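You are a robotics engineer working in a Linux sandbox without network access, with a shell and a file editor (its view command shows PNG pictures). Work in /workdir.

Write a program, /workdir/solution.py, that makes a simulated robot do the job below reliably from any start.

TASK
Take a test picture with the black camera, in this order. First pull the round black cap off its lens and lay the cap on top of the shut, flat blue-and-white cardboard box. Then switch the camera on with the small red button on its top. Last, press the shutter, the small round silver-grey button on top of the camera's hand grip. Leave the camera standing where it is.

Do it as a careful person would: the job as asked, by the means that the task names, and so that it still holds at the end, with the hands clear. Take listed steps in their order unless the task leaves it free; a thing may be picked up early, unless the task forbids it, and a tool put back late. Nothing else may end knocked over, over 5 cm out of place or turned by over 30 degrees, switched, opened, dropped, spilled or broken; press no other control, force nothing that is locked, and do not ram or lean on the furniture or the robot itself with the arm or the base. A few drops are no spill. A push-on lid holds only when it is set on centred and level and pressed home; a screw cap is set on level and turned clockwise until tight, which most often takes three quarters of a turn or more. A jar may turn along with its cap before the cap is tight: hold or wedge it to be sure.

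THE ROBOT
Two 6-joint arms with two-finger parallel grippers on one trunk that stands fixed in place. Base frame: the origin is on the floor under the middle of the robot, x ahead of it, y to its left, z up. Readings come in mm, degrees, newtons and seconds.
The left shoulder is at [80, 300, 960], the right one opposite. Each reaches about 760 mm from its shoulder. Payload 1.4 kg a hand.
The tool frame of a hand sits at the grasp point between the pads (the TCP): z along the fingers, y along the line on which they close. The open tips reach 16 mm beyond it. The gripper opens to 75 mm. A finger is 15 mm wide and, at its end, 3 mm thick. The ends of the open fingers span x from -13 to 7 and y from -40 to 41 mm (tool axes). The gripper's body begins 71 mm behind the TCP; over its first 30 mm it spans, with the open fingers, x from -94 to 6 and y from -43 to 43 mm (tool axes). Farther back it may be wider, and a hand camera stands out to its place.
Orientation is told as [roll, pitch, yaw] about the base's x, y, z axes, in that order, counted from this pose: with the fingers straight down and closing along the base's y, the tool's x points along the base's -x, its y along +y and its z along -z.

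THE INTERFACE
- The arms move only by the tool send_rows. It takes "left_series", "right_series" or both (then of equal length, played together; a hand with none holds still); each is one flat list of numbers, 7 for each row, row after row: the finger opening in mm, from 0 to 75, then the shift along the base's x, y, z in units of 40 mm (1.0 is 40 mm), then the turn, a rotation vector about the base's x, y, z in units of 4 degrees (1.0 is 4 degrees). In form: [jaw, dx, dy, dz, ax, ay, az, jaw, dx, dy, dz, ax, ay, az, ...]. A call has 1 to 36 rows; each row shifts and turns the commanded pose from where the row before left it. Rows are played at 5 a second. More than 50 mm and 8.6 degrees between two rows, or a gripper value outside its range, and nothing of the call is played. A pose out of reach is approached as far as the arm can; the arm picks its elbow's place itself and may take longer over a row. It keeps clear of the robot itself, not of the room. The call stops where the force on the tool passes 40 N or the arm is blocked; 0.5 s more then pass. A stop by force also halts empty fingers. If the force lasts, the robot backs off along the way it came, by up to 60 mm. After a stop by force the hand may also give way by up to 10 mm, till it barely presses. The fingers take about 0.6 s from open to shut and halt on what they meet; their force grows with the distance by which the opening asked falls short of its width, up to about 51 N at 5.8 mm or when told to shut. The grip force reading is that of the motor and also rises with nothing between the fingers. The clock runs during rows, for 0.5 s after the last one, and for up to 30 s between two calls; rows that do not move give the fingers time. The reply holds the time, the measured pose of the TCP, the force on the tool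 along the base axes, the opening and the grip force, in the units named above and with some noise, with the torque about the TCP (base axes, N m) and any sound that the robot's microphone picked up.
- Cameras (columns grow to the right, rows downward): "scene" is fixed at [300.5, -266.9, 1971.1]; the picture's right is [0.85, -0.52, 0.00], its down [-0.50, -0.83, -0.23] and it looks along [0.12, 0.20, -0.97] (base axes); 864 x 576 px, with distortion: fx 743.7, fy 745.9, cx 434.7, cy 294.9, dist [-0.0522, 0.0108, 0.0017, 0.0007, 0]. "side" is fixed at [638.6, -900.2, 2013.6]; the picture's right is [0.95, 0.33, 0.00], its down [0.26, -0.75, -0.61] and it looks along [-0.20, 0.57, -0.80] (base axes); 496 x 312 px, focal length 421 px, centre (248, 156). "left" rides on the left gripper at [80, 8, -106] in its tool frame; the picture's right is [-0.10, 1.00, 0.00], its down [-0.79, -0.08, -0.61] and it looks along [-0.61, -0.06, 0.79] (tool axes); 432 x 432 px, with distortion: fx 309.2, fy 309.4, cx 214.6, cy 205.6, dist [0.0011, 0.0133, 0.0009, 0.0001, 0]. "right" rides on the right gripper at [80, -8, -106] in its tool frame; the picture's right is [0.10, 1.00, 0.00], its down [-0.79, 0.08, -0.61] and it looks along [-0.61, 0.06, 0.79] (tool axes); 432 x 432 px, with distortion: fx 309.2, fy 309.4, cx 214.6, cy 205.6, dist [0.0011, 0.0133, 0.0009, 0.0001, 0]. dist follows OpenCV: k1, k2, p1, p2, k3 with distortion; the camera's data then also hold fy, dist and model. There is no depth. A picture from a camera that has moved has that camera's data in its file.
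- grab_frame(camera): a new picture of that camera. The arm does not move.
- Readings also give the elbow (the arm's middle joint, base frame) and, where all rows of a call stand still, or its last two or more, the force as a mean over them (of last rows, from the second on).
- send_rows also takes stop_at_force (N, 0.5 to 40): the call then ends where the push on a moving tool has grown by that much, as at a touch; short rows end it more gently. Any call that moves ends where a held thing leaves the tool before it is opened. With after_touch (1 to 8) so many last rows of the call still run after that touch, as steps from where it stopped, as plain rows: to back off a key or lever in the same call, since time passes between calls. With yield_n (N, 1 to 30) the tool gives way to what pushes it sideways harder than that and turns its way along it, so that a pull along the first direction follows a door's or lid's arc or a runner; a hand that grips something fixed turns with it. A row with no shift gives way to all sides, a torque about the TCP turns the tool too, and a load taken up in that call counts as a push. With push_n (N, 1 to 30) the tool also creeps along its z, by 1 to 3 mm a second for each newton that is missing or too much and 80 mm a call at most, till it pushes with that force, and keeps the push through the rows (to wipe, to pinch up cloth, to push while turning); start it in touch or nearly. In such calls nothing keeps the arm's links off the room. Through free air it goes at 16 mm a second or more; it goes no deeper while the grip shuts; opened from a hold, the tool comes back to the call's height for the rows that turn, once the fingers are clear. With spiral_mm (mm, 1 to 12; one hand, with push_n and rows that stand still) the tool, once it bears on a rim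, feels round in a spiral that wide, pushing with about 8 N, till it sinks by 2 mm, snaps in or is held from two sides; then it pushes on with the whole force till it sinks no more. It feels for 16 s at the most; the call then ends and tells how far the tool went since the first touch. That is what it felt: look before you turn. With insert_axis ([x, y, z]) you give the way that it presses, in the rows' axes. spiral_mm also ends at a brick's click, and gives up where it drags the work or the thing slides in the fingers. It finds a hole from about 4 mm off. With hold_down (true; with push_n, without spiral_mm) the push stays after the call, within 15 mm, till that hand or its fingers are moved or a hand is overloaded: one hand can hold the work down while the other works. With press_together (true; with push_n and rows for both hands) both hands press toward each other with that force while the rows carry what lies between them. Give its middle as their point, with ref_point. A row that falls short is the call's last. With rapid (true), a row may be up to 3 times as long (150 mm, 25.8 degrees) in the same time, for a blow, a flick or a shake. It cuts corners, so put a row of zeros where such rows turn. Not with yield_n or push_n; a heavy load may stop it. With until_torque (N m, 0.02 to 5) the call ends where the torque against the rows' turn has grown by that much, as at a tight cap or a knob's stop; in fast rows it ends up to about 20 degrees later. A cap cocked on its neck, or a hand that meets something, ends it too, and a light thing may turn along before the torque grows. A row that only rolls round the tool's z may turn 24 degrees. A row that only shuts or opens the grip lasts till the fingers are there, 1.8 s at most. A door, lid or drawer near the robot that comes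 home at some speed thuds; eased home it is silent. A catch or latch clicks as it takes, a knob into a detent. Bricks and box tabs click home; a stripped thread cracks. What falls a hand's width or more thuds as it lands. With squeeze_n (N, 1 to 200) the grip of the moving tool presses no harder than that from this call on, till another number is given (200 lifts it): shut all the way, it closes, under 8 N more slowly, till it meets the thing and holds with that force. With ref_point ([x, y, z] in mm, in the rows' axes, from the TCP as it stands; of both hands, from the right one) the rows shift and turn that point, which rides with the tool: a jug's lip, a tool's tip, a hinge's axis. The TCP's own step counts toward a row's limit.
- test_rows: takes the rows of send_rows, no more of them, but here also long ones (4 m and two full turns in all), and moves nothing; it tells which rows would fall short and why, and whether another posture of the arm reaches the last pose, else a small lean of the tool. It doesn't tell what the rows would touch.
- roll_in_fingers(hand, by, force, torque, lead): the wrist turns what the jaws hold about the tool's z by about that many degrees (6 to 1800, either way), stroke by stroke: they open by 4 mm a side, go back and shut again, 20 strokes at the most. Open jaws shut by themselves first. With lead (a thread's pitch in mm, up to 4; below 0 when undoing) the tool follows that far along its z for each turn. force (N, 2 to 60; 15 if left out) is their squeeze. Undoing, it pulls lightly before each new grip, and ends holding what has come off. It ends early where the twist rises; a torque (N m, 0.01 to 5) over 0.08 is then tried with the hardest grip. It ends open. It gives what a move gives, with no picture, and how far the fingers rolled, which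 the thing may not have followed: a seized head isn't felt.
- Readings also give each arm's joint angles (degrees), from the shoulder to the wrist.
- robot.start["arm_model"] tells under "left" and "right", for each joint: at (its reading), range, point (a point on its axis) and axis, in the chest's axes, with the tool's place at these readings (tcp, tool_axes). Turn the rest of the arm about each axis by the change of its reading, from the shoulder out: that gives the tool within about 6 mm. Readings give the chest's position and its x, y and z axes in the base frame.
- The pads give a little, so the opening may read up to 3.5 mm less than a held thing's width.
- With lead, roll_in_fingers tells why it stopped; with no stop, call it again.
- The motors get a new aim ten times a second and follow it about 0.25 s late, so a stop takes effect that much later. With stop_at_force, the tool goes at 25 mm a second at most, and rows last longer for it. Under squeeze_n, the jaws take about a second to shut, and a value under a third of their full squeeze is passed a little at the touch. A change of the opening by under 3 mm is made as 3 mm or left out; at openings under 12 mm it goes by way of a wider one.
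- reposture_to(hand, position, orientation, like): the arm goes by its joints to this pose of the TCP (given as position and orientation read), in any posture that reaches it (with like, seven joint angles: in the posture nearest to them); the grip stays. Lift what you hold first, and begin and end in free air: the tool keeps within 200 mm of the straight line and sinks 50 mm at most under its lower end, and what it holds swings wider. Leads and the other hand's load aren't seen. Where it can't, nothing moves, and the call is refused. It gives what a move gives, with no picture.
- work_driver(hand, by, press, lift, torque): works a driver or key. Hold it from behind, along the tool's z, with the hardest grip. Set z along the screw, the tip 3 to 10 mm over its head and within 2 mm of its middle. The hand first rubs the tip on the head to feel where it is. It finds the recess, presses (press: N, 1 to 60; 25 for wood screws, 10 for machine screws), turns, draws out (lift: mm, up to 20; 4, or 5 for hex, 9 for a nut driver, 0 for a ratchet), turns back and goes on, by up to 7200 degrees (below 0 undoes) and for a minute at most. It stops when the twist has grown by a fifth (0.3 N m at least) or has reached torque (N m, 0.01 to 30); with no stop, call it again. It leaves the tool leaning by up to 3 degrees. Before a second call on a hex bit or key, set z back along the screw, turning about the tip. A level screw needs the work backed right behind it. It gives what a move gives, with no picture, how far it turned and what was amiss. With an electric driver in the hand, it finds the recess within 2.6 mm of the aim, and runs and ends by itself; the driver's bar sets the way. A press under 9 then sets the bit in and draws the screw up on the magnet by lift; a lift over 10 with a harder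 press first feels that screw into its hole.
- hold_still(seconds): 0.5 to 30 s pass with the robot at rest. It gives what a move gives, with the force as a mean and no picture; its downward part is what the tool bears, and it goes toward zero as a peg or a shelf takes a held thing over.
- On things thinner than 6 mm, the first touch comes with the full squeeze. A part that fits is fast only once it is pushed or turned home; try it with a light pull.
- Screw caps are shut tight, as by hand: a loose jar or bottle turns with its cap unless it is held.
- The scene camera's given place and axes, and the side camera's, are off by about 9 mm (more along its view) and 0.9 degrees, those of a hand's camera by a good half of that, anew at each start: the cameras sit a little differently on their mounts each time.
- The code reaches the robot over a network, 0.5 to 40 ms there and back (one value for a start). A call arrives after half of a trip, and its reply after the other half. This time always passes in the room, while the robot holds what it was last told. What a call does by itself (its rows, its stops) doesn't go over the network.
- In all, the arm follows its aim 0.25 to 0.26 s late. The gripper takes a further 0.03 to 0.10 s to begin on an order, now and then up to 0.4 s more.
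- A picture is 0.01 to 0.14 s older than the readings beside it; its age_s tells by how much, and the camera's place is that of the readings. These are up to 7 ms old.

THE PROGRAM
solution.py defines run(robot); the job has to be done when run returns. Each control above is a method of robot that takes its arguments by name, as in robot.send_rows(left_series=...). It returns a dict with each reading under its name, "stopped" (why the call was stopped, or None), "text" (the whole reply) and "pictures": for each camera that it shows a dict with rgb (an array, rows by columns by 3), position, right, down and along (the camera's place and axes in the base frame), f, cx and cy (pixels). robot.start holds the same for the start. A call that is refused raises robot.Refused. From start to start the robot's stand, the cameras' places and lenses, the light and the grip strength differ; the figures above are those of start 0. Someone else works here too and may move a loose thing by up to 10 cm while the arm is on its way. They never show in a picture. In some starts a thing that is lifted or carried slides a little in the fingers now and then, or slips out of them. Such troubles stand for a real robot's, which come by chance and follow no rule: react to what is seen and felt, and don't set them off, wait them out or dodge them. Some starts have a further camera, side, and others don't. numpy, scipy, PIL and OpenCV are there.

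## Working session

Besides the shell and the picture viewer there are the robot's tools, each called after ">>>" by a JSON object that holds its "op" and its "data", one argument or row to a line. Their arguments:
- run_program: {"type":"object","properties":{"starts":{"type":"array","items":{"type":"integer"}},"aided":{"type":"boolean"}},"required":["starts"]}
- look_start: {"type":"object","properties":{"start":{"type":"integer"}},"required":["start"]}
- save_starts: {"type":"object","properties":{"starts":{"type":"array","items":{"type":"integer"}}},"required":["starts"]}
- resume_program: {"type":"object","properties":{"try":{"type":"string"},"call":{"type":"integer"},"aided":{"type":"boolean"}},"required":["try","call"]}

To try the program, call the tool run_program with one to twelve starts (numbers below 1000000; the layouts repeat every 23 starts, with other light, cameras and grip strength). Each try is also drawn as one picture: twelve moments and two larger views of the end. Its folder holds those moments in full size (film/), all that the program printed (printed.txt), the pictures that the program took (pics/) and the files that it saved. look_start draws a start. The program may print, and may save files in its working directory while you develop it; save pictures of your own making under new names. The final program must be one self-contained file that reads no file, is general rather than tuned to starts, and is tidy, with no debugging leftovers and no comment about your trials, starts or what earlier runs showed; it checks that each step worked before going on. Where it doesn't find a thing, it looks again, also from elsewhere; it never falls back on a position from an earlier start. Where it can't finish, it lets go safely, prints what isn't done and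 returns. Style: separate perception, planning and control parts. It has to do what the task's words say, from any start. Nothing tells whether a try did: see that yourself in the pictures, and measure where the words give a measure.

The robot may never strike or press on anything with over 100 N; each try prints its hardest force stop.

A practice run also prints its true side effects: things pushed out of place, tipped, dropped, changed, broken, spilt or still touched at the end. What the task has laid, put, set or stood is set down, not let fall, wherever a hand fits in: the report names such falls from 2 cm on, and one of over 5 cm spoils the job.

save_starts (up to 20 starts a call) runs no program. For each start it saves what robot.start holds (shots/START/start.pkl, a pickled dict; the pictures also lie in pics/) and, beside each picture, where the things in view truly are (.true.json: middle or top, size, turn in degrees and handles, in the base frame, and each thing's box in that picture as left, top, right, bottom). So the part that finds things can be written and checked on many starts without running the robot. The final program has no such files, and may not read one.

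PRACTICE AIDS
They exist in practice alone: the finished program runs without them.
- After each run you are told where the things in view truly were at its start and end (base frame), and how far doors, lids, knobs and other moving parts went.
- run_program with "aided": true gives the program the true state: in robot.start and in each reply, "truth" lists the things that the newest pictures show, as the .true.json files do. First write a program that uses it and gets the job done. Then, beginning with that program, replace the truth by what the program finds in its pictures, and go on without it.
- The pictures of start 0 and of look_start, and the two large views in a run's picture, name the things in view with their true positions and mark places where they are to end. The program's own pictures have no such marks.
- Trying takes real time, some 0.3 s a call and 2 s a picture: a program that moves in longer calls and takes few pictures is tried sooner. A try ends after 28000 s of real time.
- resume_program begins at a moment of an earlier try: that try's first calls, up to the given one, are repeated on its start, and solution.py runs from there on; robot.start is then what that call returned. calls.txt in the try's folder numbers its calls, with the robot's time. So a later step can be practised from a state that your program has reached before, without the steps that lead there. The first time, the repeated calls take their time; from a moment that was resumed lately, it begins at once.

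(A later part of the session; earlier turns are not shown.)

```bash
cd /workdir; ls; ls dev; wc -l dev/p_*.py; cat dev/mk.sh; cat dev/p_geom.py dev/p_marks.py
```

```text
__pycache__
dev
pics
runs
shots
solution.py
start0
all.txt
ba.pkl
ba0.py
ba1.py
ba2.py
ba3.py
d_ctrl.py
d_wrap.py
e1.py
e2.py
e3.py
e4.py
e5.py
e6.py
e7.py
e8.py
geo.py
id.pkl
kin.py
lib0.py
m0.png
m1.png
m2.png
m3.png
mk.sh
mont.py
nt.sh
p_ctrl.py
p_ctrl_old.py
p_find.py
p_fing.py
p_geom.py
p_kin.py
p_marks.py
p_marks_old.py
p_plan.py
sm.py
t_box0.py
t_find.py
t_fing.py
t_fing2.py
t_hb.py
t_id.py
t_k.py
t_lid.py
t_lid2.py
t_marks.py
t_mk.py
t_mo.py
t_plan.py
t_reach.py
t_sl.py
t_sv.py
truth.py
v1.py
v2.py
v3.py
v4.py
vp.py
z.png
zoom.py
  342 dev/p_ctrl.py
  224 dev/p_ctrl_old.py
  118 dev/p_find.py
   84 dev/p_fing.py
   64 dev/p_geom.py
   80 dev/p_kin.py
  206 dev/p_marks.py
  190 dev/p_marks_old.py
   66 dev/p_plan.py
 1374 total
cd /workdir/dev; cat p_geom.py p_marks.py p_fing.py p_find.py p_kin.py p_plan.py p_ctrl.py $1 > ../solution.py; python3 -m py_compile ../solution.py
import cv2
import numpy as np
from scipy.optimize import least_squares
from scipy.spatial.transform import Rotation


class Trouble(Exception):
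    """A step did not work."""


# =============================================================================
# Geometry (mm and degrees, base frame unless said otherwise)
# =============================================================================

EX, EY, EZ = np.eye(3)
FINGERS_DOWN = np.diag([-1.0, 1.0, -1.0])


def turn(vector):
    """Rotation matrix of a rotation vector."""
    return Rotation.from_rotvec(np.radians(vector)).as_matrix()


def turn_vector(matrix):
    return np.degrees(Rotation.from_matrix(matrix).as_rotvec())


def unit(vector):
    return np.asarray(vector, float) / np.linalg.norm(vector)


def tool_axes(heading, lean):
    """Fingers leaning from straight down toward the heading, closing on a level line."""
    return turn(heading * EZ) @ turn(-lean * EY) @ FINGERS_DOWN


class Pose:
    """A rigid placement: the place p and the axes R (columns) of a frame."""

    def __init__(self, p=(0, 0, 0), R=np.eye(3)):
        self.p, self.R = np.array(p, float), np.array(R, float)

    def __call__(self, points):
        return np.asarray(points, float) @ self.R.T + self.p

    def __matmul__(self, other):
        return Pose(self(other.p), self.R @ other.R)

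    def inverse(self):
        return Pose(-self.R.T @ self.p, self.R.T)

    def moved(self, shift=(0, 0, 0), rotation=(0, 0, 0)):
        """Shifted and turned about its own origin, along the outer frame's axes."""
        return Pose(self.p + shift, turn(rotation) @ self.R)

    def offset_to(self, other):
        """The shift and the rotation vector that lead to the other pose."""
        return other.p - self.p, turn_vector(other.R @ self.R.T)

    @property
    def heading(self):
        return np.degrees(np.arctan2(self.R[1, 0], self.R[0, 0]))


class View:
    """One picture with its camera model."""

    def __init__(self, picture, mount_fix=Pose()):
        axes = np.column_stack([picture[k] for k in ("right", "down", "along")])
        self.pose = Pose(picture["position"], Rotation.from_matrix(axes).as_matrix()) @ mount_fix
        self.focal = np.array([picture["f"], picture.get("fy", picture["f"])], float)
        self.centre = np.array([picture["cx"], picture["cy"]], float)
        self.dist = np.array(picture.get("dist", np.zeros(5)), float)
        self.rgb = np.asarray(picture["rgb"], np.float32)
        self.size = np.array(self.rgb.shape[1::-1])
        self.grey = self.rgb.mean(axis=2)
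        self.warm = self.rgb[..., 0] - self.rgb[..., 2]
        self.clear = np.ones_like(self.grey)

    def cover(self, points):
        """Marks what lies behind these points, taken as one lump, as hidden."""
        outline = cv2.convexHull(self.project(points).round().astype(np.int32))
        cv2.fillConvexPoly(self.clear, outline, 0)
        cv2.polylines(self.clear, [outline], True, 0, 24)
        return self

    def project(self, points):
        local = self.pose.inverse()(points)
        depth = np.maximum(local[..., 2], 1.0)
        x, y = np.clip(local[..., 0] / depth, -2, 2), np.clip(local[..., 1] / depth, -2, 2)
        k1, k2, p1, p2, k3 = self.dist
        r2 = x * x + y * y
        radial = 1 + r2 * (k1 + r2 * (k2 + r2 * k3))
        bent = np.stack([x * radial + 2 * p1 * x * y + p2 * (r2 + 2 * x * x),
                         y * radial + p1 * (r2 + 2 * y * y) + 2 * p2 * x * y], axis=-1)
        return bent * self.focal + self.centre

    def on_level(self, pixel, height):
        """The point at that height which the pixel looks at."""
        matrix = np.array([[self.focal[0], 0, self.centre[0]], [0, self.focal[1], self.centre[1]], [0, 0, 1]])
        x, y = cv2.undistortPoints(np.array(pixel, float).reshape(1, 1, 2), matrix, self.dist).ravel()
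        ray = self.pose.R @ [x, y, 1.0]
        return self.pose.p + ray * (height - self.pose.p[2]) / ray[2]

    def holds(self, pixels, margin=0):
        return np.all((pixels >= margin) & (pixels <= self.size - 1 - margin), axis=-1)


def sample(image, pixels):
    """Bilinear values of an image at a 2-D array of pixel positions."""
    pixels = pixels.astype(np.float32)
    return cv2.remap(image, pixels[..., 0], pixels[..., 1], cv2.INTER_LINEAR, borderMode=cv2.BORDER_REPLICATE)


def blurred(image, sigma):
    return cv2.GaussianBlur(image, (0, 0), sigma)


def correlation(image, pattern, weight, grain):
    """Weighted normalised correlation of a pattern at each place where it fits into the image."""
    weight = (weight / weight.sum()).astype(np.float32)
    pattern = pattern - (pattern * weight).sum()
    pattern = (pattern * weight / np.sqrt((pattern ** 2 * weight).sum() + 1e-9)).astype(np.float32)
    image = (image - image.mean()).astype(np.float32)
    mean = cv2.matchTemplate(image, weight, cv2.TM_CCORR)
    variance = np.maximum(cv2.matchTemplate(image * image, weight, cv2.TM_CCORR) - mean ** 2, 0)
    return cv2.matchTemplate(image, pattern, cv2.TM_CCORR) / np.sqrt(variance + grain ** 2)


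def peak(scores):
    """The best score of a square map and its place from the map's middle, to a fraction of a cell."""
    row, col = np.unravel_index(np.argmax(scores), scores.shape)
    place = np.array([col, row], float) - len(scores) // 2
    if 0 < row < len(scores) - 1 and 0 < col < len(scores) - 1:
        for axis, (a, b, c) in enumerate((scores[row, col - 1:col + 2], scores[row - 1:row + 2, col])):
            place[axis] += 0.5 * (a - c) / min(a - 2 * b + c, -1e-9)
        return scores[row, col], place
    return 0.0, place


def brand_drawing():
    """The maker's name, light on dark, as printed on the cap and on the camera's prism."""
    image = np.zeros((120, 640), np.uint8)
    for x, y, rx, ry, start, end in [(56, 62, 44, 46, 40, 320), (157, 76, 31, 32, 0, 360), (251, 76, 29, 32, 0, 360),
                                     (343, 76, 29, 32, 0, 360), (470, 76, 30, 32, 40, 360)]:
        cv2.ellipse(image, (x, y), (rx, ry), 0, start, end, 1, 23)
    for x in (222, 313, 405, 538, 583, 626):
        image[:, x - 12:x + 12] = 1
    image[66:82, 440:505] = image[32:50, 514:566] = image[:18, 538:566] = 1
    image[20:32, 570:596] = 0
    return image.astype(np.float32)


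class Mark:
    """A light or warm-coloured figure on a dark thing, given in that thing's frame.

    A raised one (a button) has a wall of some height under its face, with the given shade.
    """

    RESOLUTION = 8

    def __init__(self, name, centre, facing, size, figure=None, border=2.0, tint="grey", spread=1.0, wall=0.0, shade=1.0):
        self.name, self.centre, self.tint, self.spread = name, np.array(centre, float), tint, spread
        self.facing = np.array(facing, float)
        self.layers = [(depth, shade if depth else 1.0) for depth in np.linspace(0, wall, 1 + int(np.ceil(wall)))]
        across, down = -EY, np.cross(-EY, self.facing)
        width, height = (np.array(size) * self.RESOLUTION).round().astype(int)
        figure = np.ones((2, 2), np.float32) if figure is None else figure
        figure = cv2.resize(figure, (width, height), interpolation=cv2.INTER_AREA)
        pad = round(border * self.RESOLUTION)
        self.figure = np.pad(figure, pad)
        self.weight = (cv2.distanceTransform((self.figure < 0.5).astype(np.uint8), cv2.DIST_L2, 5) <= pad).astype(np.float32)
        half = np.array(self.figure.shape[::-1]) / 2 / self.RESOLUTION
        self.corners = np.array([self.centre + a * half[0] * across + b * half[1] * down
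                                 for a, b in ((-1, -1), (1, -1), (1, 1), (-1, 1))])

    def in_sight(self, view, pose):
        facing = unit(view.pose.p - pose(self.centre)) @ (pose.R @ self.facing)
        return facing > 0.12 and view.holds(view.project(pose(self.corners))).all()

    def scores(self, view, pose, reach, softness):
        """How well the picture shows the mark at each shift of up to reach pixels from its expected place."""
        corners = np.array([view.project(pose(self.corners - depth * self.facing)) for depth, _ in self.layers])
        low = np.floor(corners.min(axis=(0, 1))).astype(int) - 2
        size = np.ceil(corners.max(axis=(0, 1))).astype(int) + 3 - low
        rows, cols = self.figure.shape
        source = np.float32([[0, 0], [cols, 0], [cols, rows], [0, rows]]) - 0.5
        pattern = weight = np.float32(0)
        for layer, (_, shade) in zip(corners, self.layers):
            warp = cv2.getPerspectiveTransform(source, np.float32((layer - low + 0.5) * 4 - 0.5))
            pattern = np.maximum(pattern, shade * cv2.warpPerspective(self.figure, warp, tuple(size * 4)))
            weight = np.maximum(weight, cv2.warpPerspective(self.weight, warp, tuple(size * 4)))
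        pattern, weight = (cv2.resize(image, tuple(size), interpolation=cv2.INTER_AREA) for image in (pattern, weight))
        grid = np.stack(np.meshgrid(*(np.arange(a - reach, a + n + reach) for a, n in zip(low, size))), axis=-1)
        image = blurred(sample(getattr(view, self.tint), grid), softness)
        return correlation(image, blurred(pattern, np.hypot(softness, 0.7)), weight, 2.0)


def brand_marks(name, centre, size):
    """The maker's name as two marks, its first and its second half."""
    marks = []
    for part, first, last in (("left", 0, 297), ("right", 297, 640)):
        middle = np.array(centre) - EY * size[0] * ((first + last) / 1280 - 0.5)
        mark = Mark(f"{name} {part}", middle, -EX, (size[0] * (last - first) / 640, size[1]),
                    brand_drawing()[:, first:last], spread=0.6)
        pad = 2 * Mark.RESOLUTION
        mark.weight[:, slice(-pad, None) if first == 0 else slice(pad)] = 0
        marks.append(mark)
    return marks


DISC = cv2.circle(np.zeros((201, 201), np.float32), (100, 100), 100, 1, -1)

POWER_BUTTON = np.array([61.9, 54.1, 39.0])
SHUTTER_BUTTON = np.array([39.1, 54.2, 39.1])
MODE_DIAL = np.array([76.6, -42.2, 45.8])
CAP_MARKS = brand_marks("cap", (-4.4, 0.17, 2.13), (32.9, 6.2)) + [Mark("size", (-4.6, -0.1, -10.1), -EX, (13.9, 3.0))]
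BODY_MARKS = brand_marks("prism", (40.9, 0, 41.1), (29.0, 5.5)) + [
    Mark("flash", (41.4, -0.1, 51.4), -EX, (18.0, 6.8), spread=0.6),
    Mark("label", (51.3, -48.2, -23.5), -EX, (18.0, 3.3), tint="warm"),
    Mark("lamp", (52.2, -49.6, 17.6), -EX, (9.0, 4.0), tint="warm"),
    Mark("word", (67.0, 37.9, 35.9), EZ, (12.0, 2.4), spread=1.5),
    Mark("power", POWER_BUTTON, EZ, (11.0, 11.0), DISC, border=4, tint="warm", wall=3.0, shade=0.7),
    Mark("shutter", SHUTTER_BUTTON, EZ, (13.0, 13.0), DISC, border=3, spread=2.0, wall=1.0, shade=0.5),
    Mark("dial", MODE_DIAL, EZ, (22.0, 22.0), DISC, border=3, spread=3.0, wall=6.0, shade=0.3)]


def solve_pose(view, guess, found, leeway):
    """The pose near the guess that puts the found marks at their pixels, and each mark's miss."""
    points = np.array([mark.centre for mark, _, _ in found])
    pixels = np.array([pixel for _, pixel, _ in found])
    spread = np.array([0.4 * mark.spread / score ** 2 for mark, _, score in found])[:, None]

    def misses(x):
        return view.project(guess.moved(x[:3], x[3:])(points)) - pixels

    def cost(x):
        scaled = misses(x) / spread
        return np.r_[(scaled / (1 + (scaled ** 2).sum(axis=1, keepdims=True) / 4) ** 0.3).ravel(), x / leeway]

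    x = least_squares(cost, np.zeros(6)).x
    return guess.moved(x[:3], x[3:]), np.linalg.norm(misses(x), axis=1)


def fit_marks(view, guess, marks, reach, leeway=(30, 30, 30, 6, 6, 10)):
    """Pose of a marked thing that is within reach pixels of the guess, and the marks that bear it out."""
    best, pose = -np.inf, guess
    sight = guess.p - view.pose.p
    for roll, scale in [(r, s) for r in (-5, 0, 5) for s in (0.88, 1.0, 1.13)]:
        trial = guess.moved(sight * (scale - 1), unit(sight) * roll)
        maps = [mark.scores(view, trial, reach, 1.2) for mark in marks if mark.in_sight(view, trial)]
        if maps:
            score, shift = peak(sum(blurred(cv2.dilate(np.maximum(m, 0) ** 3, np.ones((5, 5))), 1.5) for m in maps))
            if score > best:
                swing = np.degrees(np.array([-shift[1], shift[0], 0]) / view.focal[0])
                best, pose = score, Pose(view.pose.p + turn(view.pose.R @ swing) @ (trial.p - view.pose.p), trial.R)
    found = []
    for near, softness in ((12, 1.0), (6, 0.8), (3, 0.6), (3, 0.6)):
        found = []
        for mark in marks:
            if mark.in_sight(view, pose):
                score, shift = peak(mark.scores(view, pose, near, softness))
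                if score > 0.62:
                    found.append((mark, view.project(pose(mark.centre)) + shift, score))
        if len(found) < 2:
            return guess, []
        pose, miss = solve_pose(view, Pose(pose.p, guess.R), found, np.array(leeway, float))
    return pose, [item for item, m in zip(found, miss) if m < 2.0]
```

```bash
cd /workdir; cat dev/p_fing.py dev/p_find.py
```

```text
# Outline of the finger on the tool's +y side as its hand camera sees it: up the inner face, over the tip, down the back.
FINGER_OUTLINE = np.array([[-37.4, 1.1, -21.0], [-7.2, 0.0, 14.4], [4.7, 0.2, 15.8],
                           [5.8, 2.6, 15.3], [5.7, 7.5, -12.0], [5.8, 24.3, -52.5]])
FINGER_POINTS_PER_EDGE = (14, 5, 2, 8, 14)


def finger_edges(gap):
    """Points along both fingers' outlines in the tool frame, and for each a neighbour further along."""
    points, further = [], []
    for start, end, count in zip(FINGER_OUTLINE, FINGER_OUTLINE[1:], FINGER_POINTS_PER_EDGE):
        points.append(start + np.outer((np.arange(count) + 0.5) / count, end - start))
        further.append(points[-1] + 0.1 * unit(end - start))
    points, further = (np.vstack(part) + EY * gap / 2 for part in (points, further))
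    mirror = np.array([1, -1, 1])
    return np.vstack([points, further * mirror]), np.vstack([further, points * mirror])


def edge_profiles(view, points, further, reach):
    """Pixels and normals of outline points, and the rise in brightness across the outline within reach pixels."""
    pixels = view.project(points)
    along = view.project(further) - pixels
    normals = np.stack([along[:, 1], -along[:, 0]], axis=1) / np.linalg.norm(along, axis=1, keepdims=True)
    steps = np.arange(-reach - 0.5, reach + 1, 0.5)
    values = sample(blurred(view.grey, 0.8), pixels[:, None] + normals[:, None] * steps[:, None])
    return pixels, normals, values[:, 2:] - values[:, :-2]


def strongest_edges(rise):
    """For each profile, how high its strongest edge is and how many pixels off the middle."""
    best = np.clip(rise.argmax(axis=1), 1, rise.shape[1] - 2)
    a, b, c = (rise[np.arange(len(rise)), best + k] for k in (-1, 0, 1))
    offset = best + np.clip(0.5 * (a - c) / np.minimum(a - 2 * b + c, -1e-6), -1, 1) - rise.shape[1] // 2
    return b, offset / 2


def fit_fingers(shots):
    """Where the tool truly is in its hand camera's frame, from (view, tool pose as read, gap) of a few pictures.

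    Returns the correction for the camera's given pose and the share of the outline that was seen at its place.
    """
    def outlines(x):
        for view, tool, gap in shots:
            seen = tool @ Pose(x[:3], turn(x[3:]))
            yield (view, *map(seen, finger_edges(gap)))

    x = np.zeros(6)
    for span, step, softness in ((12, 2, 3.0), (3, 1, 1.5)):
        line = np.arange(-span, span + 1, step)
        shifts = x[:3] + np.stack(np.meshgrid(line, line, line), axis=-1).reshape(-1, 3)
        total = 0
        for (view, points, further), (_, tool, _) in zip(outlines(np.zeros(6)), shots):
            _, normals, _ = edge_profiles(view, points, further, 1)
            pixels = view.project(points + (shifts @ tool.R.T)[:, None])
            image = blurred(np.log(view.grey + 20), softness)
            rise = sample(image, pixels + softness * normals) - sample(image, pixels - softness * normals)
            total = total + np.tanh(2 * rise).sum(axis=1)
        x[:3] = shifts[np.argmax(total)]
    for reach in (5, 3, 2):
        edges = []
        for view, points, further in outlines(x):
            pixels, normals, rise = edge_profiles(view, points, further, reach)
            height, offset = strongest_edges(rise)
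            edges.append((pixels + normals * offset[:, None], normals, np.clip(height / 10, 0, 1) * view.holds(pixels, 4)))

        def misses(x):
            return np.concatenate([((view.project(points) - pixels) * normals).sum(axis=1)
                                   for (view, points, _), (pixels, normals, _) in zip(outlines(x), edges)])

        weights = np.concatenate([weight for _, _, weight in edges])

        def cost(x):
            miss = misses(x) / 0.5
            return np.r_[weights * miss / (1 + miss ** 2) ** 0.35, x[:3] / 6, x[3:] / 0.4]

        x = least_squares(cost, x).x
    view, tool, _ = shots[0]
    mount = tool.inverse() @ view.pose
    fix = mount.inverse() @ Pose(x[:3], turn(x[3:])).inverse() @ mount
    return fix, np.mean((np.abs(misses(x)) < 1) & (weights > 0.5))


def gripper_outline(gap):
    """Points of the tool frame that enclose what the gripper hides from its hand camera."""
    return np.vstack([finger_edges(gap)[0], [[x, y, -52] for x in (6, -94) for y in (-110, 110)]])


COUNTER_HEIGHT = 900.0
LENS_HEIGHT = 37.0
CAP_RADIUS, CAP_THICKNESS = 29.5, 9.0
LID_HEIGHT = 40.0
LID_HALF = np.array([88.0, 102.0])
CAP_RIM = np.array([[x, CAP_RADIUS * np.cos(a), CAP_RADIUS * np.sin(a)]
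                    for x in (-CAP_THICKNESS / 2, CAP_THICKNESS / 2) for a in np.radians(np.arange(0, 360, 20))])
WORK_MIDDLE, WORK_HALF = np.array([530.0, 0.0, 0.0]), (330, 800)


class Overhead:
    """A picture redrawn as from straight above a level frame; rows run along its x and columns along its y."""

    def __init__(self, view, frame, half, step):
        self.frame, self.step = frame, step
        self.points = frame(level_grid(half, step))
        pixels = view.project(self.points)
        self.seen = view.holds(pixels) & (sample(view.clear, pixels) > 0.99)
        coarseness = step * view.focal[0] / np.linalg.norm(view.pose.p - frame.p)
        self.rgb = sample(blurred(view.rgb, max(0.3, 0.4 * coarseness)), pixels) + 8
        total = self.rgb.sum(axis=2)
        self.light = np.log(total)
        self.red = (2 * self.rgb[..., 0] - self.rgb[..., 1] - self.rgb[..., 2]) / total
        self.blue = 3 * (self.rgb[..., 2] - self.rgb[..., 0]) / total

    def share(self, weight, image=1.0, pattern=1.0):
        """For each cell, the weighted sum of image times pattern over what is seen around it; all weights add to 1."""
        kernel = np.float32(pattern * weight / weight.sum())
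        return cv2.filter2D(np.float32(image * self.seen), -1, kernel, borderType=cv2.BORDER_CONSTANT)

    def match(self, image, pattern, weight, grain):
        """For each cell, the normalised correlation of the pattern with what is seen of the image around it."""
        seen = np.maximum(self.share(weight), 1e-3)
        a, b, aa, bb, ab = (self.share(weight, *pair) / seen for pair in
                            ((image, 1), (1, pattern), (image ** 2, 1), (1, pattern ** 2), (image, pattern)))
        return (ab - a * b) / np.sqrt((np.maximum(aa - a * a, 0) + grain ** 2) * (np.maximum(bb - b * b, 0) + 0.005))

    def peaks(self, scores, count, apart):
        """The highest scores that lie at least that far apart, with their places."""
        width = 2 * round(apart / self.step) + 1
        tops = scores == cv2.dilate(scores, np.ones((width, width)))
        order = np.argsort(-scores[tops])[:count]
        return list(zip(scores[tops][order], self.points[tops][order]))


def level_grid(half, step):
    rows, cols = (np.arange(-(h // step), h // step + 1) * step for h in half)
    return np.stack(np.meshgrid(rows, cols, [0.0], indexing="ij"), axis=-1)[:, :, 0]


def spot_camera(view):
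    """Rough pose of the camera, from its red button and the two light discs that go with it; None if unseen."""
    height = COUNTER_HEIGHT + LENS_HEIGHT + POWER_BUTTON[2]
    top = Overhead(view, Pose(WORK_MIDDLE + height * EZ), WORK_HALF, 1.5)
    discs = [mark for mark in BODY_MARKS if mark.name in ("power", "shutter", "dial")]

    def rated(pose):
        if not all(mark.in_sight(view, pose) for mark in discs):
            return 0.0
        reach = max(1, round(3 * view.focal[0] / np.linalg.norm(view.pose.p - pose.p)))
        return np.mean([mark.scores(view, pose, reach, 0.7).max() for mark in discs])

    def about(button, headings):
        return [Pose(button - turn(h * EZ) @ POWER_BUTTON, turn(h * EZ)) for h in headings]

    poses = [max(about(button, range(-180, 180, 6)), key=rated)
             for redness, button in top.peaks((blurred(top.red, 2) - blurred(top.red, 7)) * top.seen, 4, 15) if redness > 0.06]
    best = max(poses, key=rated, default=None)
    if best is None or rated(best) < 0.72:
        return None
    return best


def lid_drawing(points):
    """Brightness and blueness of the box's lid and of the dark counter around it, at points of the lid's frame."""
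    x, y = points[..., 0], points[..., 1]
    lid = (np.abs(x) < LID_HALF[0]) & (np.abs(y) < LID_HALF[1])
    icon = ((np.abs(x + 1) < 29) & (np.abs(y - 70) < 23)) | ((np.abs(x - 37) < 9) & (np.abs(y - 70) < 8))
    band, name = lid & (y > 35) & ~icon, (np.abs(x + 1) < 7) & (np.abs(y + 45) < 40)
    light = np.select([icon, band, name, lid], [-0.2, 0.7, 0.8, 1.1], 0.0)
    return blurred(light.astype(np.float32), 0.8), blurred((band + 0.3 * name).astype(np.float32), 0.8)


def spot_box(view, near=None):
    """Pose of the middle of the box's lid, from its blue band and white field; None if unseen."""
    def search(middle, half, step, headings):
        top, found = Overhead(view, Pose(middle), half, step), []
        for heading in headings:
            points = level_grid((150, 150), step) @ turn(heading * EZ)
            weight = np.all(np.abs(points[..., :2]) < LID_HALF + 12, axis=-1)
            light, blue = lid_drawing(points)
            scores = (top.match(top.light, light, weight, 0.1) + top.match(top.blue, blue, weight, 0.05)) / 2
            scores *= np.minimum(top.share(weight) / (0.9 if near is None else 0.25), 1)
            found += [(score, Pose(place, turn(heading * EZ))) for score, place in top.peaks(scores, 1, 30)]
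        return max(found, key=lambda item: item[0])

    if near is None:
        _, lid = search(WORK_MIDDLE + (COUNTER_HEIGHT + LID_HEIGHT) * EZ, WORK_HALF, 8.0, range(-180, 180, 10))
    else:
        _, lid = search(near.p, (260, 260), 6.0, near.heading + np.arange(-30, 31, 6))
    score, lid = search(lid.p, (150, 150), 3.0, lid.heading + np.arange(-8, 9, 2))
    return lid if score > 0.6 else None


def dark_discs(top):
    """For each cell of an overhead picture, how much it looks like the middle of a dark disc of the cap's size."""
    radius = np.linalg.norm(level_grid((42, 42), top.step), axis=-1)
    return top.match(top.light, blurred(np.float32(radius > CAP_RADIUS), 0.8), radius < 40, 0.1)


def lies_on_lid(view, lid, place):
    """Whether the cap lies near that place, with all of it inside the lid's edges."""
    top = Overhead(view, Pose([*place[:2], lid.p[2] + CAP_THICKNESS / 2]), (80, 80), 2.0)
    return any(score > 0.7 and np.linalg.norm((spot - place)[:2]) < 30
               and np.all(np.abs(lid.inverse()(spot)[:2]) < LID_HALF - CAP_RADIUS)
               for score, spot in top.peaks(dark_discs(top), 2, 25))
```

```bash
cd /workdir; cat dev/p_kin.py dev/p_plan.py; cat dev/d_wrap.py
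```

```text
# =============================================================================
# Planning
# =============================================================================

class Kinematics:
    """An arm's joints as the robot describes them, for telling what is within reach and how the arm gives."""

    STIFFNESS = np.array([80, 80, 80, 10, 10, 10])  # N m per radian
    LIFT_AND_WRIST, WRIST_YAW = [1, 3, 4], [4]  # joints for fine shifts
    ELBOW_LEAST = 22.0

    def __init__(self, start, hand):
        model = start["arm_model"][hand]
        chest = Pose(start["chest position"], np.array(start["chest axes"]).T)
        self.used = [i for i, (low, high) in enumerate(model["range"]) if high > low]
        self.home, self.limits = np.array(model["at"])[self.used], np.array(model["range"])[self.used]
        self.points = chest(np.array(model["point"])[self.used])
        self.axes = np.array([chest.R @ unit(model["axis"][i]) for i in self.used])
        self.tool = chest @ Pose(model["tcp"], Rotation.from_matrix(np.array(model["tool_axes"]).T).as_matrix())

    def forward(self, joints):
        """The tool's pose and its change per degree of each joint."""
        link, points, axes = Pose(), [], []
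        for point, axis, R in zip(self.points, self.axes, turn(self.axes * (joints - self.home)[:, None])):
            points.append(link(point))
            axes.append(link.R @ axis)
            link = link @ Pose(point - R @ point, R)
        tool = link @ self.tool
        return tool, np.hstack([np.radians(np.cross(axes, tool.p - np.array(points))), axes]).T

    def solve(self, goal, joints=None, margin=3.0):
        """Joint angles near the given ones that reach the goal with the margin to spare, or None."""
        joints = self.home if joints is None else joints
        low, high = self.limits[:, 0] + margin, self.limits[:, 1] - margin
        low[2] = max(low[2], self.ELBOW_LEAST)
        scale = np.array([1, 1, 1, 3, 3, 3])
        for _ in range(25):
            tool, jacobian = self.forward(joints)
            miss = np.concatenate(tool.offset_to(goal)) * scale
            if np.linalg.norm(miss) < 0.3 and np.all((low <= joints) & (joints <= high)):
                return joints
            jacobian = jacobian * scale[:, None]
            step = np.linalg.solve(jacobian.T @ jacobian + 0.02 * np.eye(len(joints)), jacobian.T @ miss)
            joints, before = np.clip(joints + step * min(1, 35 / (np.abs(step).max() + 1e-9)), low, high), joints
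            if np.abs(joints - before).max() < 0.01:
                break
        return None

    def outward(self, place):
        """The level direction from the shoulder to the place, and its heading."""
        direction = unit((place - self.points[0]) * [1, 1, 0])
        return direction, np.degrees(np.arctan2(direction[1], direction[0]))

    def reaches(self, *goals):
        return all(self.solve(goal) is not None for goal in goals)

    def sweep(self, start, goal, count=10):
        """Poses on the way from one pose to another when all joints turn evenly."""
        first, last = self.solve(start, margin=0), self.solve(goal, margin=0)
        if first is None or last is None:
            return [goal]
        return [self.forward(first + (last - first) * k / count)[0] for k in range(1, count)] + [goal]

    def tip_jacobian(self, joints):
        """The fingertip's shift per degree of each joint."""
        tool, jacobian = self.forward(joints)
        return jacobian[:3] + np.radians(np.cross(jacobian[3:].T, tool.R @ FINGERTIP)).T

    def nudged(self, joints, shift, which=LIFT_AND_WRIST):
        """Joint angles that shift the fingertip a little with few joints, so that little friction comes into play."""
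        change = np.zeros(len(joints))
        change[which] = np.linalg.lstsq(self.tip_jacobian(joints)[:, which], shift, rcond=0.02)[0]
        return joints + change

    def pressing(self, joints, force):
        """Where the soft arm has to aim so that it stays at these joints with its fingertip bearing down that hard."""
        torques = np.degrees(self.tip_jacobian(joints)).T @ (-force * EZ) / 1000
        return self.forward(joints + np.degrees(torques / self.STIFFNESS))[0]


FINGERTIP = np.array([6.5, 0.0, 16.0])  # the corner of the shut fingers that touches first when they lean forward
PAD_CORNER = np.array([-7.0, 0.0, 15.5])  # the corner of the pads that reaches furthest onto the cap
SIDE = {"left": 1, "right": -1}
TRAVEL_HEIGHT = 1090.0  # a held cap clears tall mugs


def tool_at(place, point, heading, lean):
    """The tool's pose that has one of its points at the place."""
    axes = tool_axes(heading, lean)
    return Pose(place - axes @ point, axes)


# Poses and places in the camera's frame. Leaning no further than this, the hand camera stays above the counter.
CAP_GRASP = tool_at(np.array([0.3, 0.0, 0.0]), PAD_CORNER, 0, 60)
BEFORE_LENS = [tool_at(np.array([-70, -60, 85]), PAD_CORNER, 0, 52), CAP_GRASP.moved((-60, 0, 15))]
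GRIP_DEPTHS = (-1.2, 3.4)  # of the pads' corner: any deeper, they would clamp the lens as well
PRISM_TOP = np.array([66.0, 0.0, 58.0])
HOVER = 7.0  # of the fingertip over a place, before it comes down


def raised(hand):
    return Pose([290, SIDE[hand] * 300, 1000], tool_axes(0, 0))


def lookout(hand):
    return Pose([330, SIDE[hand] * 250, TRAVEL_HEIGHT], tool_axes(0, 45))


def surveys(hand):
    """Poses from which the hand camera looks down on the counter."""
    return [Pose([340, SIDE[hand] * y, TRAVEL_HEIGHT], tool_axes(0, 25)) for y in (60, 430)]


def above(kinematics, place):
    """An easy pose at travel height from which to come down to the place."""
    outward, heading = kinematics.outward(place)
    return Pose([*(place - 40 * outward)[:2], TRAVEL_HEIGHT], tool_axes(heading - 10, 45))


def plan_touch(kinematics, camera, place, headings):
    """The steepest pose, in the camera's frame, in which the fingertip can come down on a place of the camera."""
    spare = 20 * kinematics.outward(camera.p)[0] + 30 * EZ
    for lean in (38, 44, 50, 56):
        for heading in headings:
            touch = tool_at(place, FINGERTIP, heading, lean)
            if kinematics.reaches(camera @ touch, (camera @ touch).moved(spare)):
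                return touch
    raise Trouble("the camera is out of reach")


def plan_set_down(kinematics, lid, cap_in_tool):
    """The tool's pose that has the held cap lying well inside the lid, as flat as the arm's reach allows."""
    outward, bearing = kinematics.outward(lid.p)
    spots = lid(level_grid(LID_HALF - CAP_RADIUS - 20, 12.0).reshape(-1, 3))
    spots = sorted(spots, key=lambda spot: np.linalg.norm(spot - lid.p + 25 * outward))
    for tilt in (0, 15, 30):
        height = CAP_THICKNESS / 2 + CAP_RADIUS * np.sin(np.radians(tilt))
        for spot in spots[:20]:
            for heading in bearing - np.arange(120, 50, -8):
                axes = turn(tilt * np.cross(outward, EZ)) @ turn(heading * EZ) @ turn(90 * EY)
                tool = Pose(spot + height * EZ, axes) @ cap_in_tool.inverse()
                if kinematics.reaches(tool.moved(30 * EZ), tool.moved(-15 * EZ)):
                    return tool
    raise Trouble("the box is out of reach")


import pickle, traceback, sys
np.set_printoptions(precision=1, suppress=True, linewidth=200)
_run = run
def run(robot):
    LOG=[]; NOTES=[]
    def note(*a): NOTES.append(' '.join(str(x) for x in a))
    def where():
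        return '/'.join(f.name for f in traceback.extract_stack()[:-2] if f.name not in('run','<module>','play','carry_out','picture','send_rows','grab_frame','<lambda>','attempt','move_cap','move','<genexpr>','look','fixed_views','all_views','search','g') and 'solution' in f.filename)
    def tr(r):
        return [(t['name'].split()[-1],t['centre'],t.get('yaw'),t.get('tilt')) for t in r.get('truth',[]) if t['name'] in('lens cap','camera','camera box')]
    class W:
        start=robot.start; Refused=robot.Refused; n=0
        def __getattr__(s,k): return getattr(robot,k)
        def send_rows(s,**kw):
            r=robot.send_rows(**kw); W.n+=1; h='left' if 'left_series' in kw else 'right'
            note(W.n,h[0],where(),'t',r['time_s'],'at',np.array(r[h+'_position']),'F',np.array(r[h+'_wrist_force']),'gap',r[h+'_finger_gap'],'q',np.array(r[h+'_joint angles']).round()[[0,1,3,4,5,6]],r['stopped'] or '',r.get('heard') or '')
            W.last=r; return r
        def grab_frame(s,camera):
            r=robot.grab_frame(camera=camera); W.n+=1
            LOG.append(dict(r,cam=camera,tag=f'{W.n} '+where().split('/')[0],n=W.n,reading={k:v for k,v in getattr(W,'last',robot.start).items() if k not in('pictures','truth','arm_model')})); note(W.n,'  pic',camera,where(),r.get('heard') or '',tr(r) or ''); return r
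    def traced(name,show):
        f=globals()[name]
        def g(*a,**k):
            out=f(*a,**k); note('     ',name,show(out,a)); return out
        globals()[name]=g
    P=lambda p:None if p is None else (p.p,turn_vector(p.R))
    traced('fit_marks',lambda o,a:(P(o[0]),len(o[1]))); traced('fit_fingers',lambda o,a:(o[0].p,round(o[1],2)))
    traced('lies_on_lid',lambda o,a:o)
    tf=Job.tip_from
    def g(s,p):
        o=tf(s,p); note('      tip',o); return o
    Job.tip_from=g
    sc=Job.see_camera
    def g(s,arm,*a,**k):
        o=sc(s,arm,*a,**k)
        if arm.hand=='right': note('      corner',o.inverse()(arm.pose(PAD_CORNER)),'shut' if arm.jaw==0 else '')
        return o
    Job.see_camera=g
    for n in ('spot_camera','spot_box','plan_set_down','spot_cap'):
        if n in globals(): traced(n,lambda o,a:P(o))
    globals()['note']=note
    try: _run(W())
    except Exception as e: print('EXC',repr(e),traceback.extract_tb(e.__traceback__)[-1][1:3]); note(traceback.format_exc())
    finally:
        pickle.dump(LOG,open('log.pkl','wb')); open('notes.txt','w').write('\n'.join(NOTES).replace('array','')+'\n')
```

```bash
cd /workdir; cat dev/p_ctrl.py
```

```text
# =============================================================================
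# Control
# =============================================================================

OPEN, SHUT = 75.0, 0.0
GRIP_FORCE, HOLD_FORCE, PRESS_FORCE = 25.0, 9.0, 6.0


class Arm:
    """One arm: its readings, its motions and its hand camera."""

    def __init__(self, robot, hand, sounds):
        self.robot, self.hand, self.sounds = robot, hand, sounds
        self.kinematics = Kinematics(robot.start, hand)
        self.jaw, self.load, self.mount_fix = OPEN, None, Pose()
        self.read(robot.start)
        view = View(robot.start["pictures"][hand])
        self.mount = self.pose.inverse() @ view.pose
        self.finger_shots = [(view, self.pose, self.gap)]

    def read(self, reply):
        angles = Rotation.from_euler("xyz", reply[f"{self.hand}_orientation"], degrees=True)
        self.pose = Pose(reply[f"{self.hand}_position"], angles.as_matrix() @ FINGERS_DOWN)
        self.joints = np.array(reply[f"{self.hand}_joint angles"])[self.kinematics.used]
        self.gap = reply[f"{self.hand}_finger_gap"]

    def play(self, poses, step, rest, **options):
        """Changes the arm's aim by the steps between the poses, then lets it settle for some rows."""
        rows = []
        for start, end in zip(poses, poses[1:]):
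            shift, rotation = start.offset_to(end)
            count = int(np.ceil(max(np.linalg.norm(shift) / step, np.linalg.norm(rotation) / 6, 1)))
            rows += [[self.jaw, *(shift / count / 40), *(rotation / count / 4)]] * count
        rows += [[self.jaw, 0, 0, 0, 0, 0, 0]] * rest
        for first in range(0, len(rows), 36):
            series = [float(value) for row in rows[first:first + 36] for value in row]
            reply = self.robot.send_rows(**{f"{self.hand}_series": series}, **options)
            self.read(reply)
            self.sounds.append(str(reply.get("heard")))
            if reply["stopped"]:
                self.load = None
                raise Trouble(f"the {self.hand} arm was stopped: {reply['stopped']}")

    def move(self, *goals, step=25.0):
        self.play([self.pose, *goals], step, rest=2)

    def shift(self, by, step=25.0):
        self.move(self.pose.moved(by), step=step)

    def swing(self, goal):
        self.move(*self.kinematics.sweep(self.pose, goal), step=20)

    def set_jaw(self, opening):
        self.jaw = opening
        self.play([], 1.0, rest=6, squeeze_n=GRIP_FORCE)

    def nudge(self, by, which=Kinematics.LIFT_AND_WRIST):
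        """Shifts the fingertip by a few millimetres."""
        ends = self.joints, self.kinematics.nudged(self.joints, by, which)
        self.play([self.kinematics.forward(joints)[0] for joints in ends], 4.0, rest=2)

    def bear_down(self, way, force):
        """In one stroke, takes the fingertip that way onto a thing and presses straight down with about that force."""
        start = self.kinematics.forward(self.joints)[0]
        contact = self.kinematics.nudged(self.joints, way)
        stroke = [self.kinematics.pressing(contact, f) for f in np.linspace(0, force, 4)]
        self.load = stroke[-1], stroke[0]
        self.play([start, *stroke], 6.0, rest=2)

    def lift_off(self):
        """Takes the load off the fingertip and lifts it, in one stroke."""
        (loaded, free), self.load = self.load, None
        self.play([loaded, free.moved(20 * EZ)], 20.0, rest=1)

    def lower_to_rest(self):
        """Goes down until the arm stays behind its aim because the hand's load rests on something."""
        lag, under_way = 0.0, False
        for _ in range(20):
            before = self.pose.p[2]
            self.nudge(-5 * EZ)
            short = 5 - (before - self.pose.p[2])
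            lag, under_way = (0.0, True) if short < 1.5 else (lag + short, under_way)
            if lag > (8 if under_way else 24):
                return self.nudge(0.8 * lag * EZ)
        raise Trouble("the hand finds nothing to rest on")

    def withdraw(self):
        """Lifts the hand off whatever it is at and takes it to its lookout."""
        if self.load:
            self.lift_off()
        if self.pose.p[2] < TRAVEL_HEIGHT - 25:
            self.shift(25 * EZ - 15 * self.pose.R[:, 2], step=8)
            self.swing(above(self.kinematics, self.pose.p))
        if np.linalg.norm(self.pose.p - lookout(self.hand).p) > 15:
            self.swing(lookout(self.hand))

    def look(self, corrected=True):
        """A picture from the hand camera. Its place also tells where the arm has crept to since the last reading."""
        picture = self.robot.grab_frame(camera=self.hand)["pictures"][self.hand]
        view = View(picture)
        self.pose = view.pose @ self.mount.inverse()
        return View(picture, self.mount_fix) if corrected else view

    def calibrate(self):
        """Finds the open fingers in the hand camera's picture, so that what it sees is measured from them."""
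        self.finger_shots = self.finger_shots[-2:] + [(self.look(corrected=False), self.pose, self.gap)]
        fix, share = fit_fingers(self.finger_shots)
        if share > 0.3:
            self.mount_fix = fix


class Job:
    """The left hand steadies the camera and presses its buttons; the right hand moves the cap."""

    def __init__(self, robot):
        self.robot, self.sounds = robot, []
        self.left, self.right = Arm(robot, "left", self.sounds), Arm(robot, "right", self.sounds)
        self.camera = None
        self.cap_is_off = False

    # --- looking and listening ---

    def fixed_views(self):
        for name in ("scene", "side"):
            if name in self.robot.start["pictures"]:
                yield View(self.robot.grab_frame(camera=name)["pictures"][name])

    def all_views(self):
        """Pictures of the counter from the fixed cameras, then from the hands and with the hands elsewhere."""
        yield from self.fixed_views()
        for arm in (self.left, self.right):
            for pose in surveys(arm.hand):
                arm.move(pose)
                views = [arm.look().cover(arm.pose(gripper_outline(arm.gap))), *self.fixed_views()]
                arm.move(lookout(arm.hand))
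                yield from views

    def search(self, spot, name):
        for view in self.all_views():
            found = spot(view)
            if found is not None:
                return found
        raise Trouble(f"{name} is not to be seen")

    def see_camera(self, arm, reach=25, guess=None):
        """Measures the camera from that hand, in the frame of that arm's readings."""
        marks = BODY_MARKS if self.cap_is_off or arm is self.left else BODY_MARKS + CAP_MARKS
        for _ in range(2):
            camera, found = fit_marks(arm.look(), guess or self.camera, marks, reach)
            if len(found) >= 4:
                self.camera = camera
                return camera
        raise Trouble("the camera is not where it was")

    def listener(self, sound):
        """A function that tells whether the sound has been heard from now on."""
        since = len(self.sounds)
        return lambda: any(sound in heard for heard in self.sounds[since:])

    def has_cap(self):
        return self.cap_is_off and self.right.jaw == SHUT and self.right.gap > 0.6 * 2 * CAP_RADIUS

    # --- the left hand's fingertip ---

    def reach_over(self, place, headings):
        """Finds the camera and brings the shut fingers over a place on its top."""
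        arm = self.left
        self.camera = self.search(spot_camera, "the camera")
        touch = plan_touch(arm.kinematics, self.camera, place, headings)
        arm.jaw = SHUT
        for offset, step, reach in (((-45, 45, 60), 25, 70), ((-12, 14, 38), 12, 35), ((0, 0, 30), 6, 25)):
            arm.move(self.camera @ touch.moved(offset), step=step)
            self.see_camera(arm, reach)

    def tip_from(self, place):
        return self.see_camera(self.left).inverse()(self.left.pose(FINGERTIP)) - place

    def glide_down(self, place, tolerance, done=lambda: False):
        """Edges the fingertip down to just over the place; returns the rest of the way."""
        for _ in range(30):
            miss = self.tip_from(place)
            centred, low = np.linalg.norm(miss[:2]) < tolerance, miss[2] < HOVER + 2
            if done() or centred and low:
                return self.camera.R @ -miss
            height = miss[2] + 15 if low and miss[2] < HOVER - 3 else max(miss[2] - 7, HOVER)
            self.left.nudge(self.camera.R @ (height * EZ - miss))
        raise Trouble("the finger does not settle over its place")

    def steady_camera(self):
        """Holds the camera down by its prism, so that it does not follow the cap."""
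        self.reach_over(PRISM_TOP, (-55,))
        self.left.bear_down(self.glide_down(PRISM_TOP, 4.0), HOLD_FORCE)
        if np.any(np.abs(self.tip_from(PRISM_TOP)) > (13, 11, 4)):
            raise Trouble("the finger is not on top of the camera")

    def press(self, button, clicked):
        """Presses a button, but never again once it has clicked."""
        if not clicked():
            self.reach_over(button, (-28, -38, -18))
            way = self.glide_down(button, 2.0, clicked)
            if not clicked():
                self.left.bear_down(way, PRESS_FORCE)
                self.tip_from(button)
        self.left.withdraw()
        if not clicked():
            raise Trouble("the button did not click")

    # --- the right hand and the cap ---

    def home_in(self, grasp):
        """Brings the open fingers round the cap, and corrects their place until the joints' friction has given way."""
        arm = self.right
        for back, step in ((30, 25), (12, 6), (2, 5)):
            arm.move(self.camera @ grasp.moved(-back * EX), step=step)
            self.see_camera(arm, 25 + back)
        axes = (self.camera @ grasp).R
        for _ in range(30):
            miss = self.camera.inverse()(arm.pose.p) - grasp.p
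            if np.any(np.abs(miss) > (1.2, 4.0, 2.5)):
                arm.move(Pose(self.camera(grasp.p), axes), step=4)
            elif abs(miss[1]) > 0.5:
                arm.nudge(-miss[1] * self.camera.R[:, 1], Kinematics.WRIST_YAW)
            else:
                return
            self.see_camera(arm)
        raise Trouble("the fingers do not settle at the cap")

    def grip_cap(self, popped):
        """Grips the cap on the lens by the front of its rim."""
        arm, grasp = self.right, CAP_GRASP
        arm.move(*(self.camera @ pose for pose in BEFORE_LENS))
        arm.calibrate()
        self.see_camera(arm, 70)
        for _ in range(3):
            self.home_in(grasp)
            arm.set_jaw(SHUT)
            self.cap_is_off = popped()
            if self.cap_is_off:
                return
            depth = self.see_camera(arm).inverse()(arm.pose(PAD_CORNER))[0]
            if GRIP_DEPTHS[0] < depth < GRIP_DEPTHS[1] and abs(arm.gap - 2 * CAP_RADIUS) < 4:
                return
            arm.set_jaw(OPEN)
            grasp = grasp.moved(np.clip(np.mean(GRIP_DEPTHS) - depth, -1, 1) * EX)
        raise Trouble("the fingers get no good hold of the cap")

    def pull_cap(self):
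        """Pulls the cap straight off, while the left hand's camera watches that the camera stays."""
        arm = self.right
        self.steady_camera()
        held, popped = self.camera, self.listener("pop")
        self.grip_cap(popped)
        gripped, away = arm.pose, self.camera.R @ (-1, 0, 0.12)
        held = self.see_camera(self.left, guess=held)
        for _ in range(15):
            arm.shift((5 if popped() else 3) * away, step=3)
            if np.linalg.norm((self.see_camera(self.left).p - held.p)[:2]) > 5:
                arm.move(gripped, step=3)
                self.cap_is_off = False
                raise Trouble("the camera follows the cap")
            pulled = (arm.pose.p - gripped.p) @ away
            self.cap_is_off = popped() or pulled > 9
            if pulled > 14:
                arm.shift(12 * away + 10 * EZ, step=8)
                return self.left.withdraw()
        raise Trouble("the cap does not come off")

    def cap_in_hand(self, view):
        guess = self.right.pose @ CAP_GRASP.inverse()
        cap, _ = fit_marks(view, guess, CAP_MARKS, 25, (3, 3, 3, 6, 6, 6))
        return self.right.pose.inverse() @ cap

    def lay_cap(self):
        """Carries the cap over the box, measures the lid from there and sets the cap down on it."""
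        arm = self.right
        cap_in_tool = self.cap_in_hand(arm.look())
        arm.move(Pose([*arm.pose.p[:2], TRAVEL_HEIGHT], arm.pose.R))
        lid = self.search(spot_box, "the box")
        goal = plan_set_down(arm.kinematics, lid, cap_in_tool)
        arm.move(above(arm.kinematics, goal.p))
        arm.swing(goal.moved(30 * EZ))
        view = arm.look()
        cap_in_tool = self.cap_in_hand(view)
        lid = spot_box(view.cover(arm.pose(np.vstack([gripper_outline(arm.gap), cap_in_tool(CAP_RIM)]))), lid)
        if lid is None:
            raise Trouble("the box is not where it was")
        goal = plan_set_down(arm.kinematics, lid, cap_in_tool)
        arm.swing(goal.moved(30 * EZ))
        arm.move(goal.moved(20 * EZ), step=5)
        arm.lower_to_rest()
        if not self.has_cap():
            raise Trouble("the cap has slipped from the fingers")
        arm.set_jaw(OPEN)
        spot = lid.inverse()(arm.pose(cap_in_tool.p))
        arm.shift(20 * EZ, step=6)
        arm.withdraw()
        self.search(lambda view: self.cap_on_box(view, spot), "the cap on the box")

    @staticmethod
    def cap_on_box(view, spot):
        lid = spot_box(view)
        return lid if lid is not None and lies_on_lid(view, lid, lid(spot)) else None

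    def move_cap(self):
        if not self.has_cap():
            if self.cap_is_off:
                raise Trouble("the cap is lost")
            self.pull_cap()
        self.lay_cap()

    # --- the whole job ---

    def stand_back(self):
        if not self.has_cap():
            self.right.set_jaw(OPEN)
        self.right.withdraw()
        self.left.withdraw()

    def attempt(self, step, *arguments):
        """Does a step; where it goes wrong, stands back and begins it anew, a few times."""
        for tries_left in (3, 2, 1, 0):
            try:
                return step(*arguments)
            except Trouble as trouble:
                if not tries_left:
                    raise
                print(f"Trying again: {trouble}.")
                self.stand_back()

    def carry_out(self):
        for arm in (self.left, self.right):
            arm.move(raised(arm.hand), lookout(arm.hand))
            arm.calibrate()
        self.attempt(self.move_cap)
        self.attempt(self.press, POWER_BUTTON, self.listener("click"))
        self.attempt(self.press, SHUTTER_BUTTON, self.listener("click"))


def run(robot):
    Job(robot).carry_out()
```

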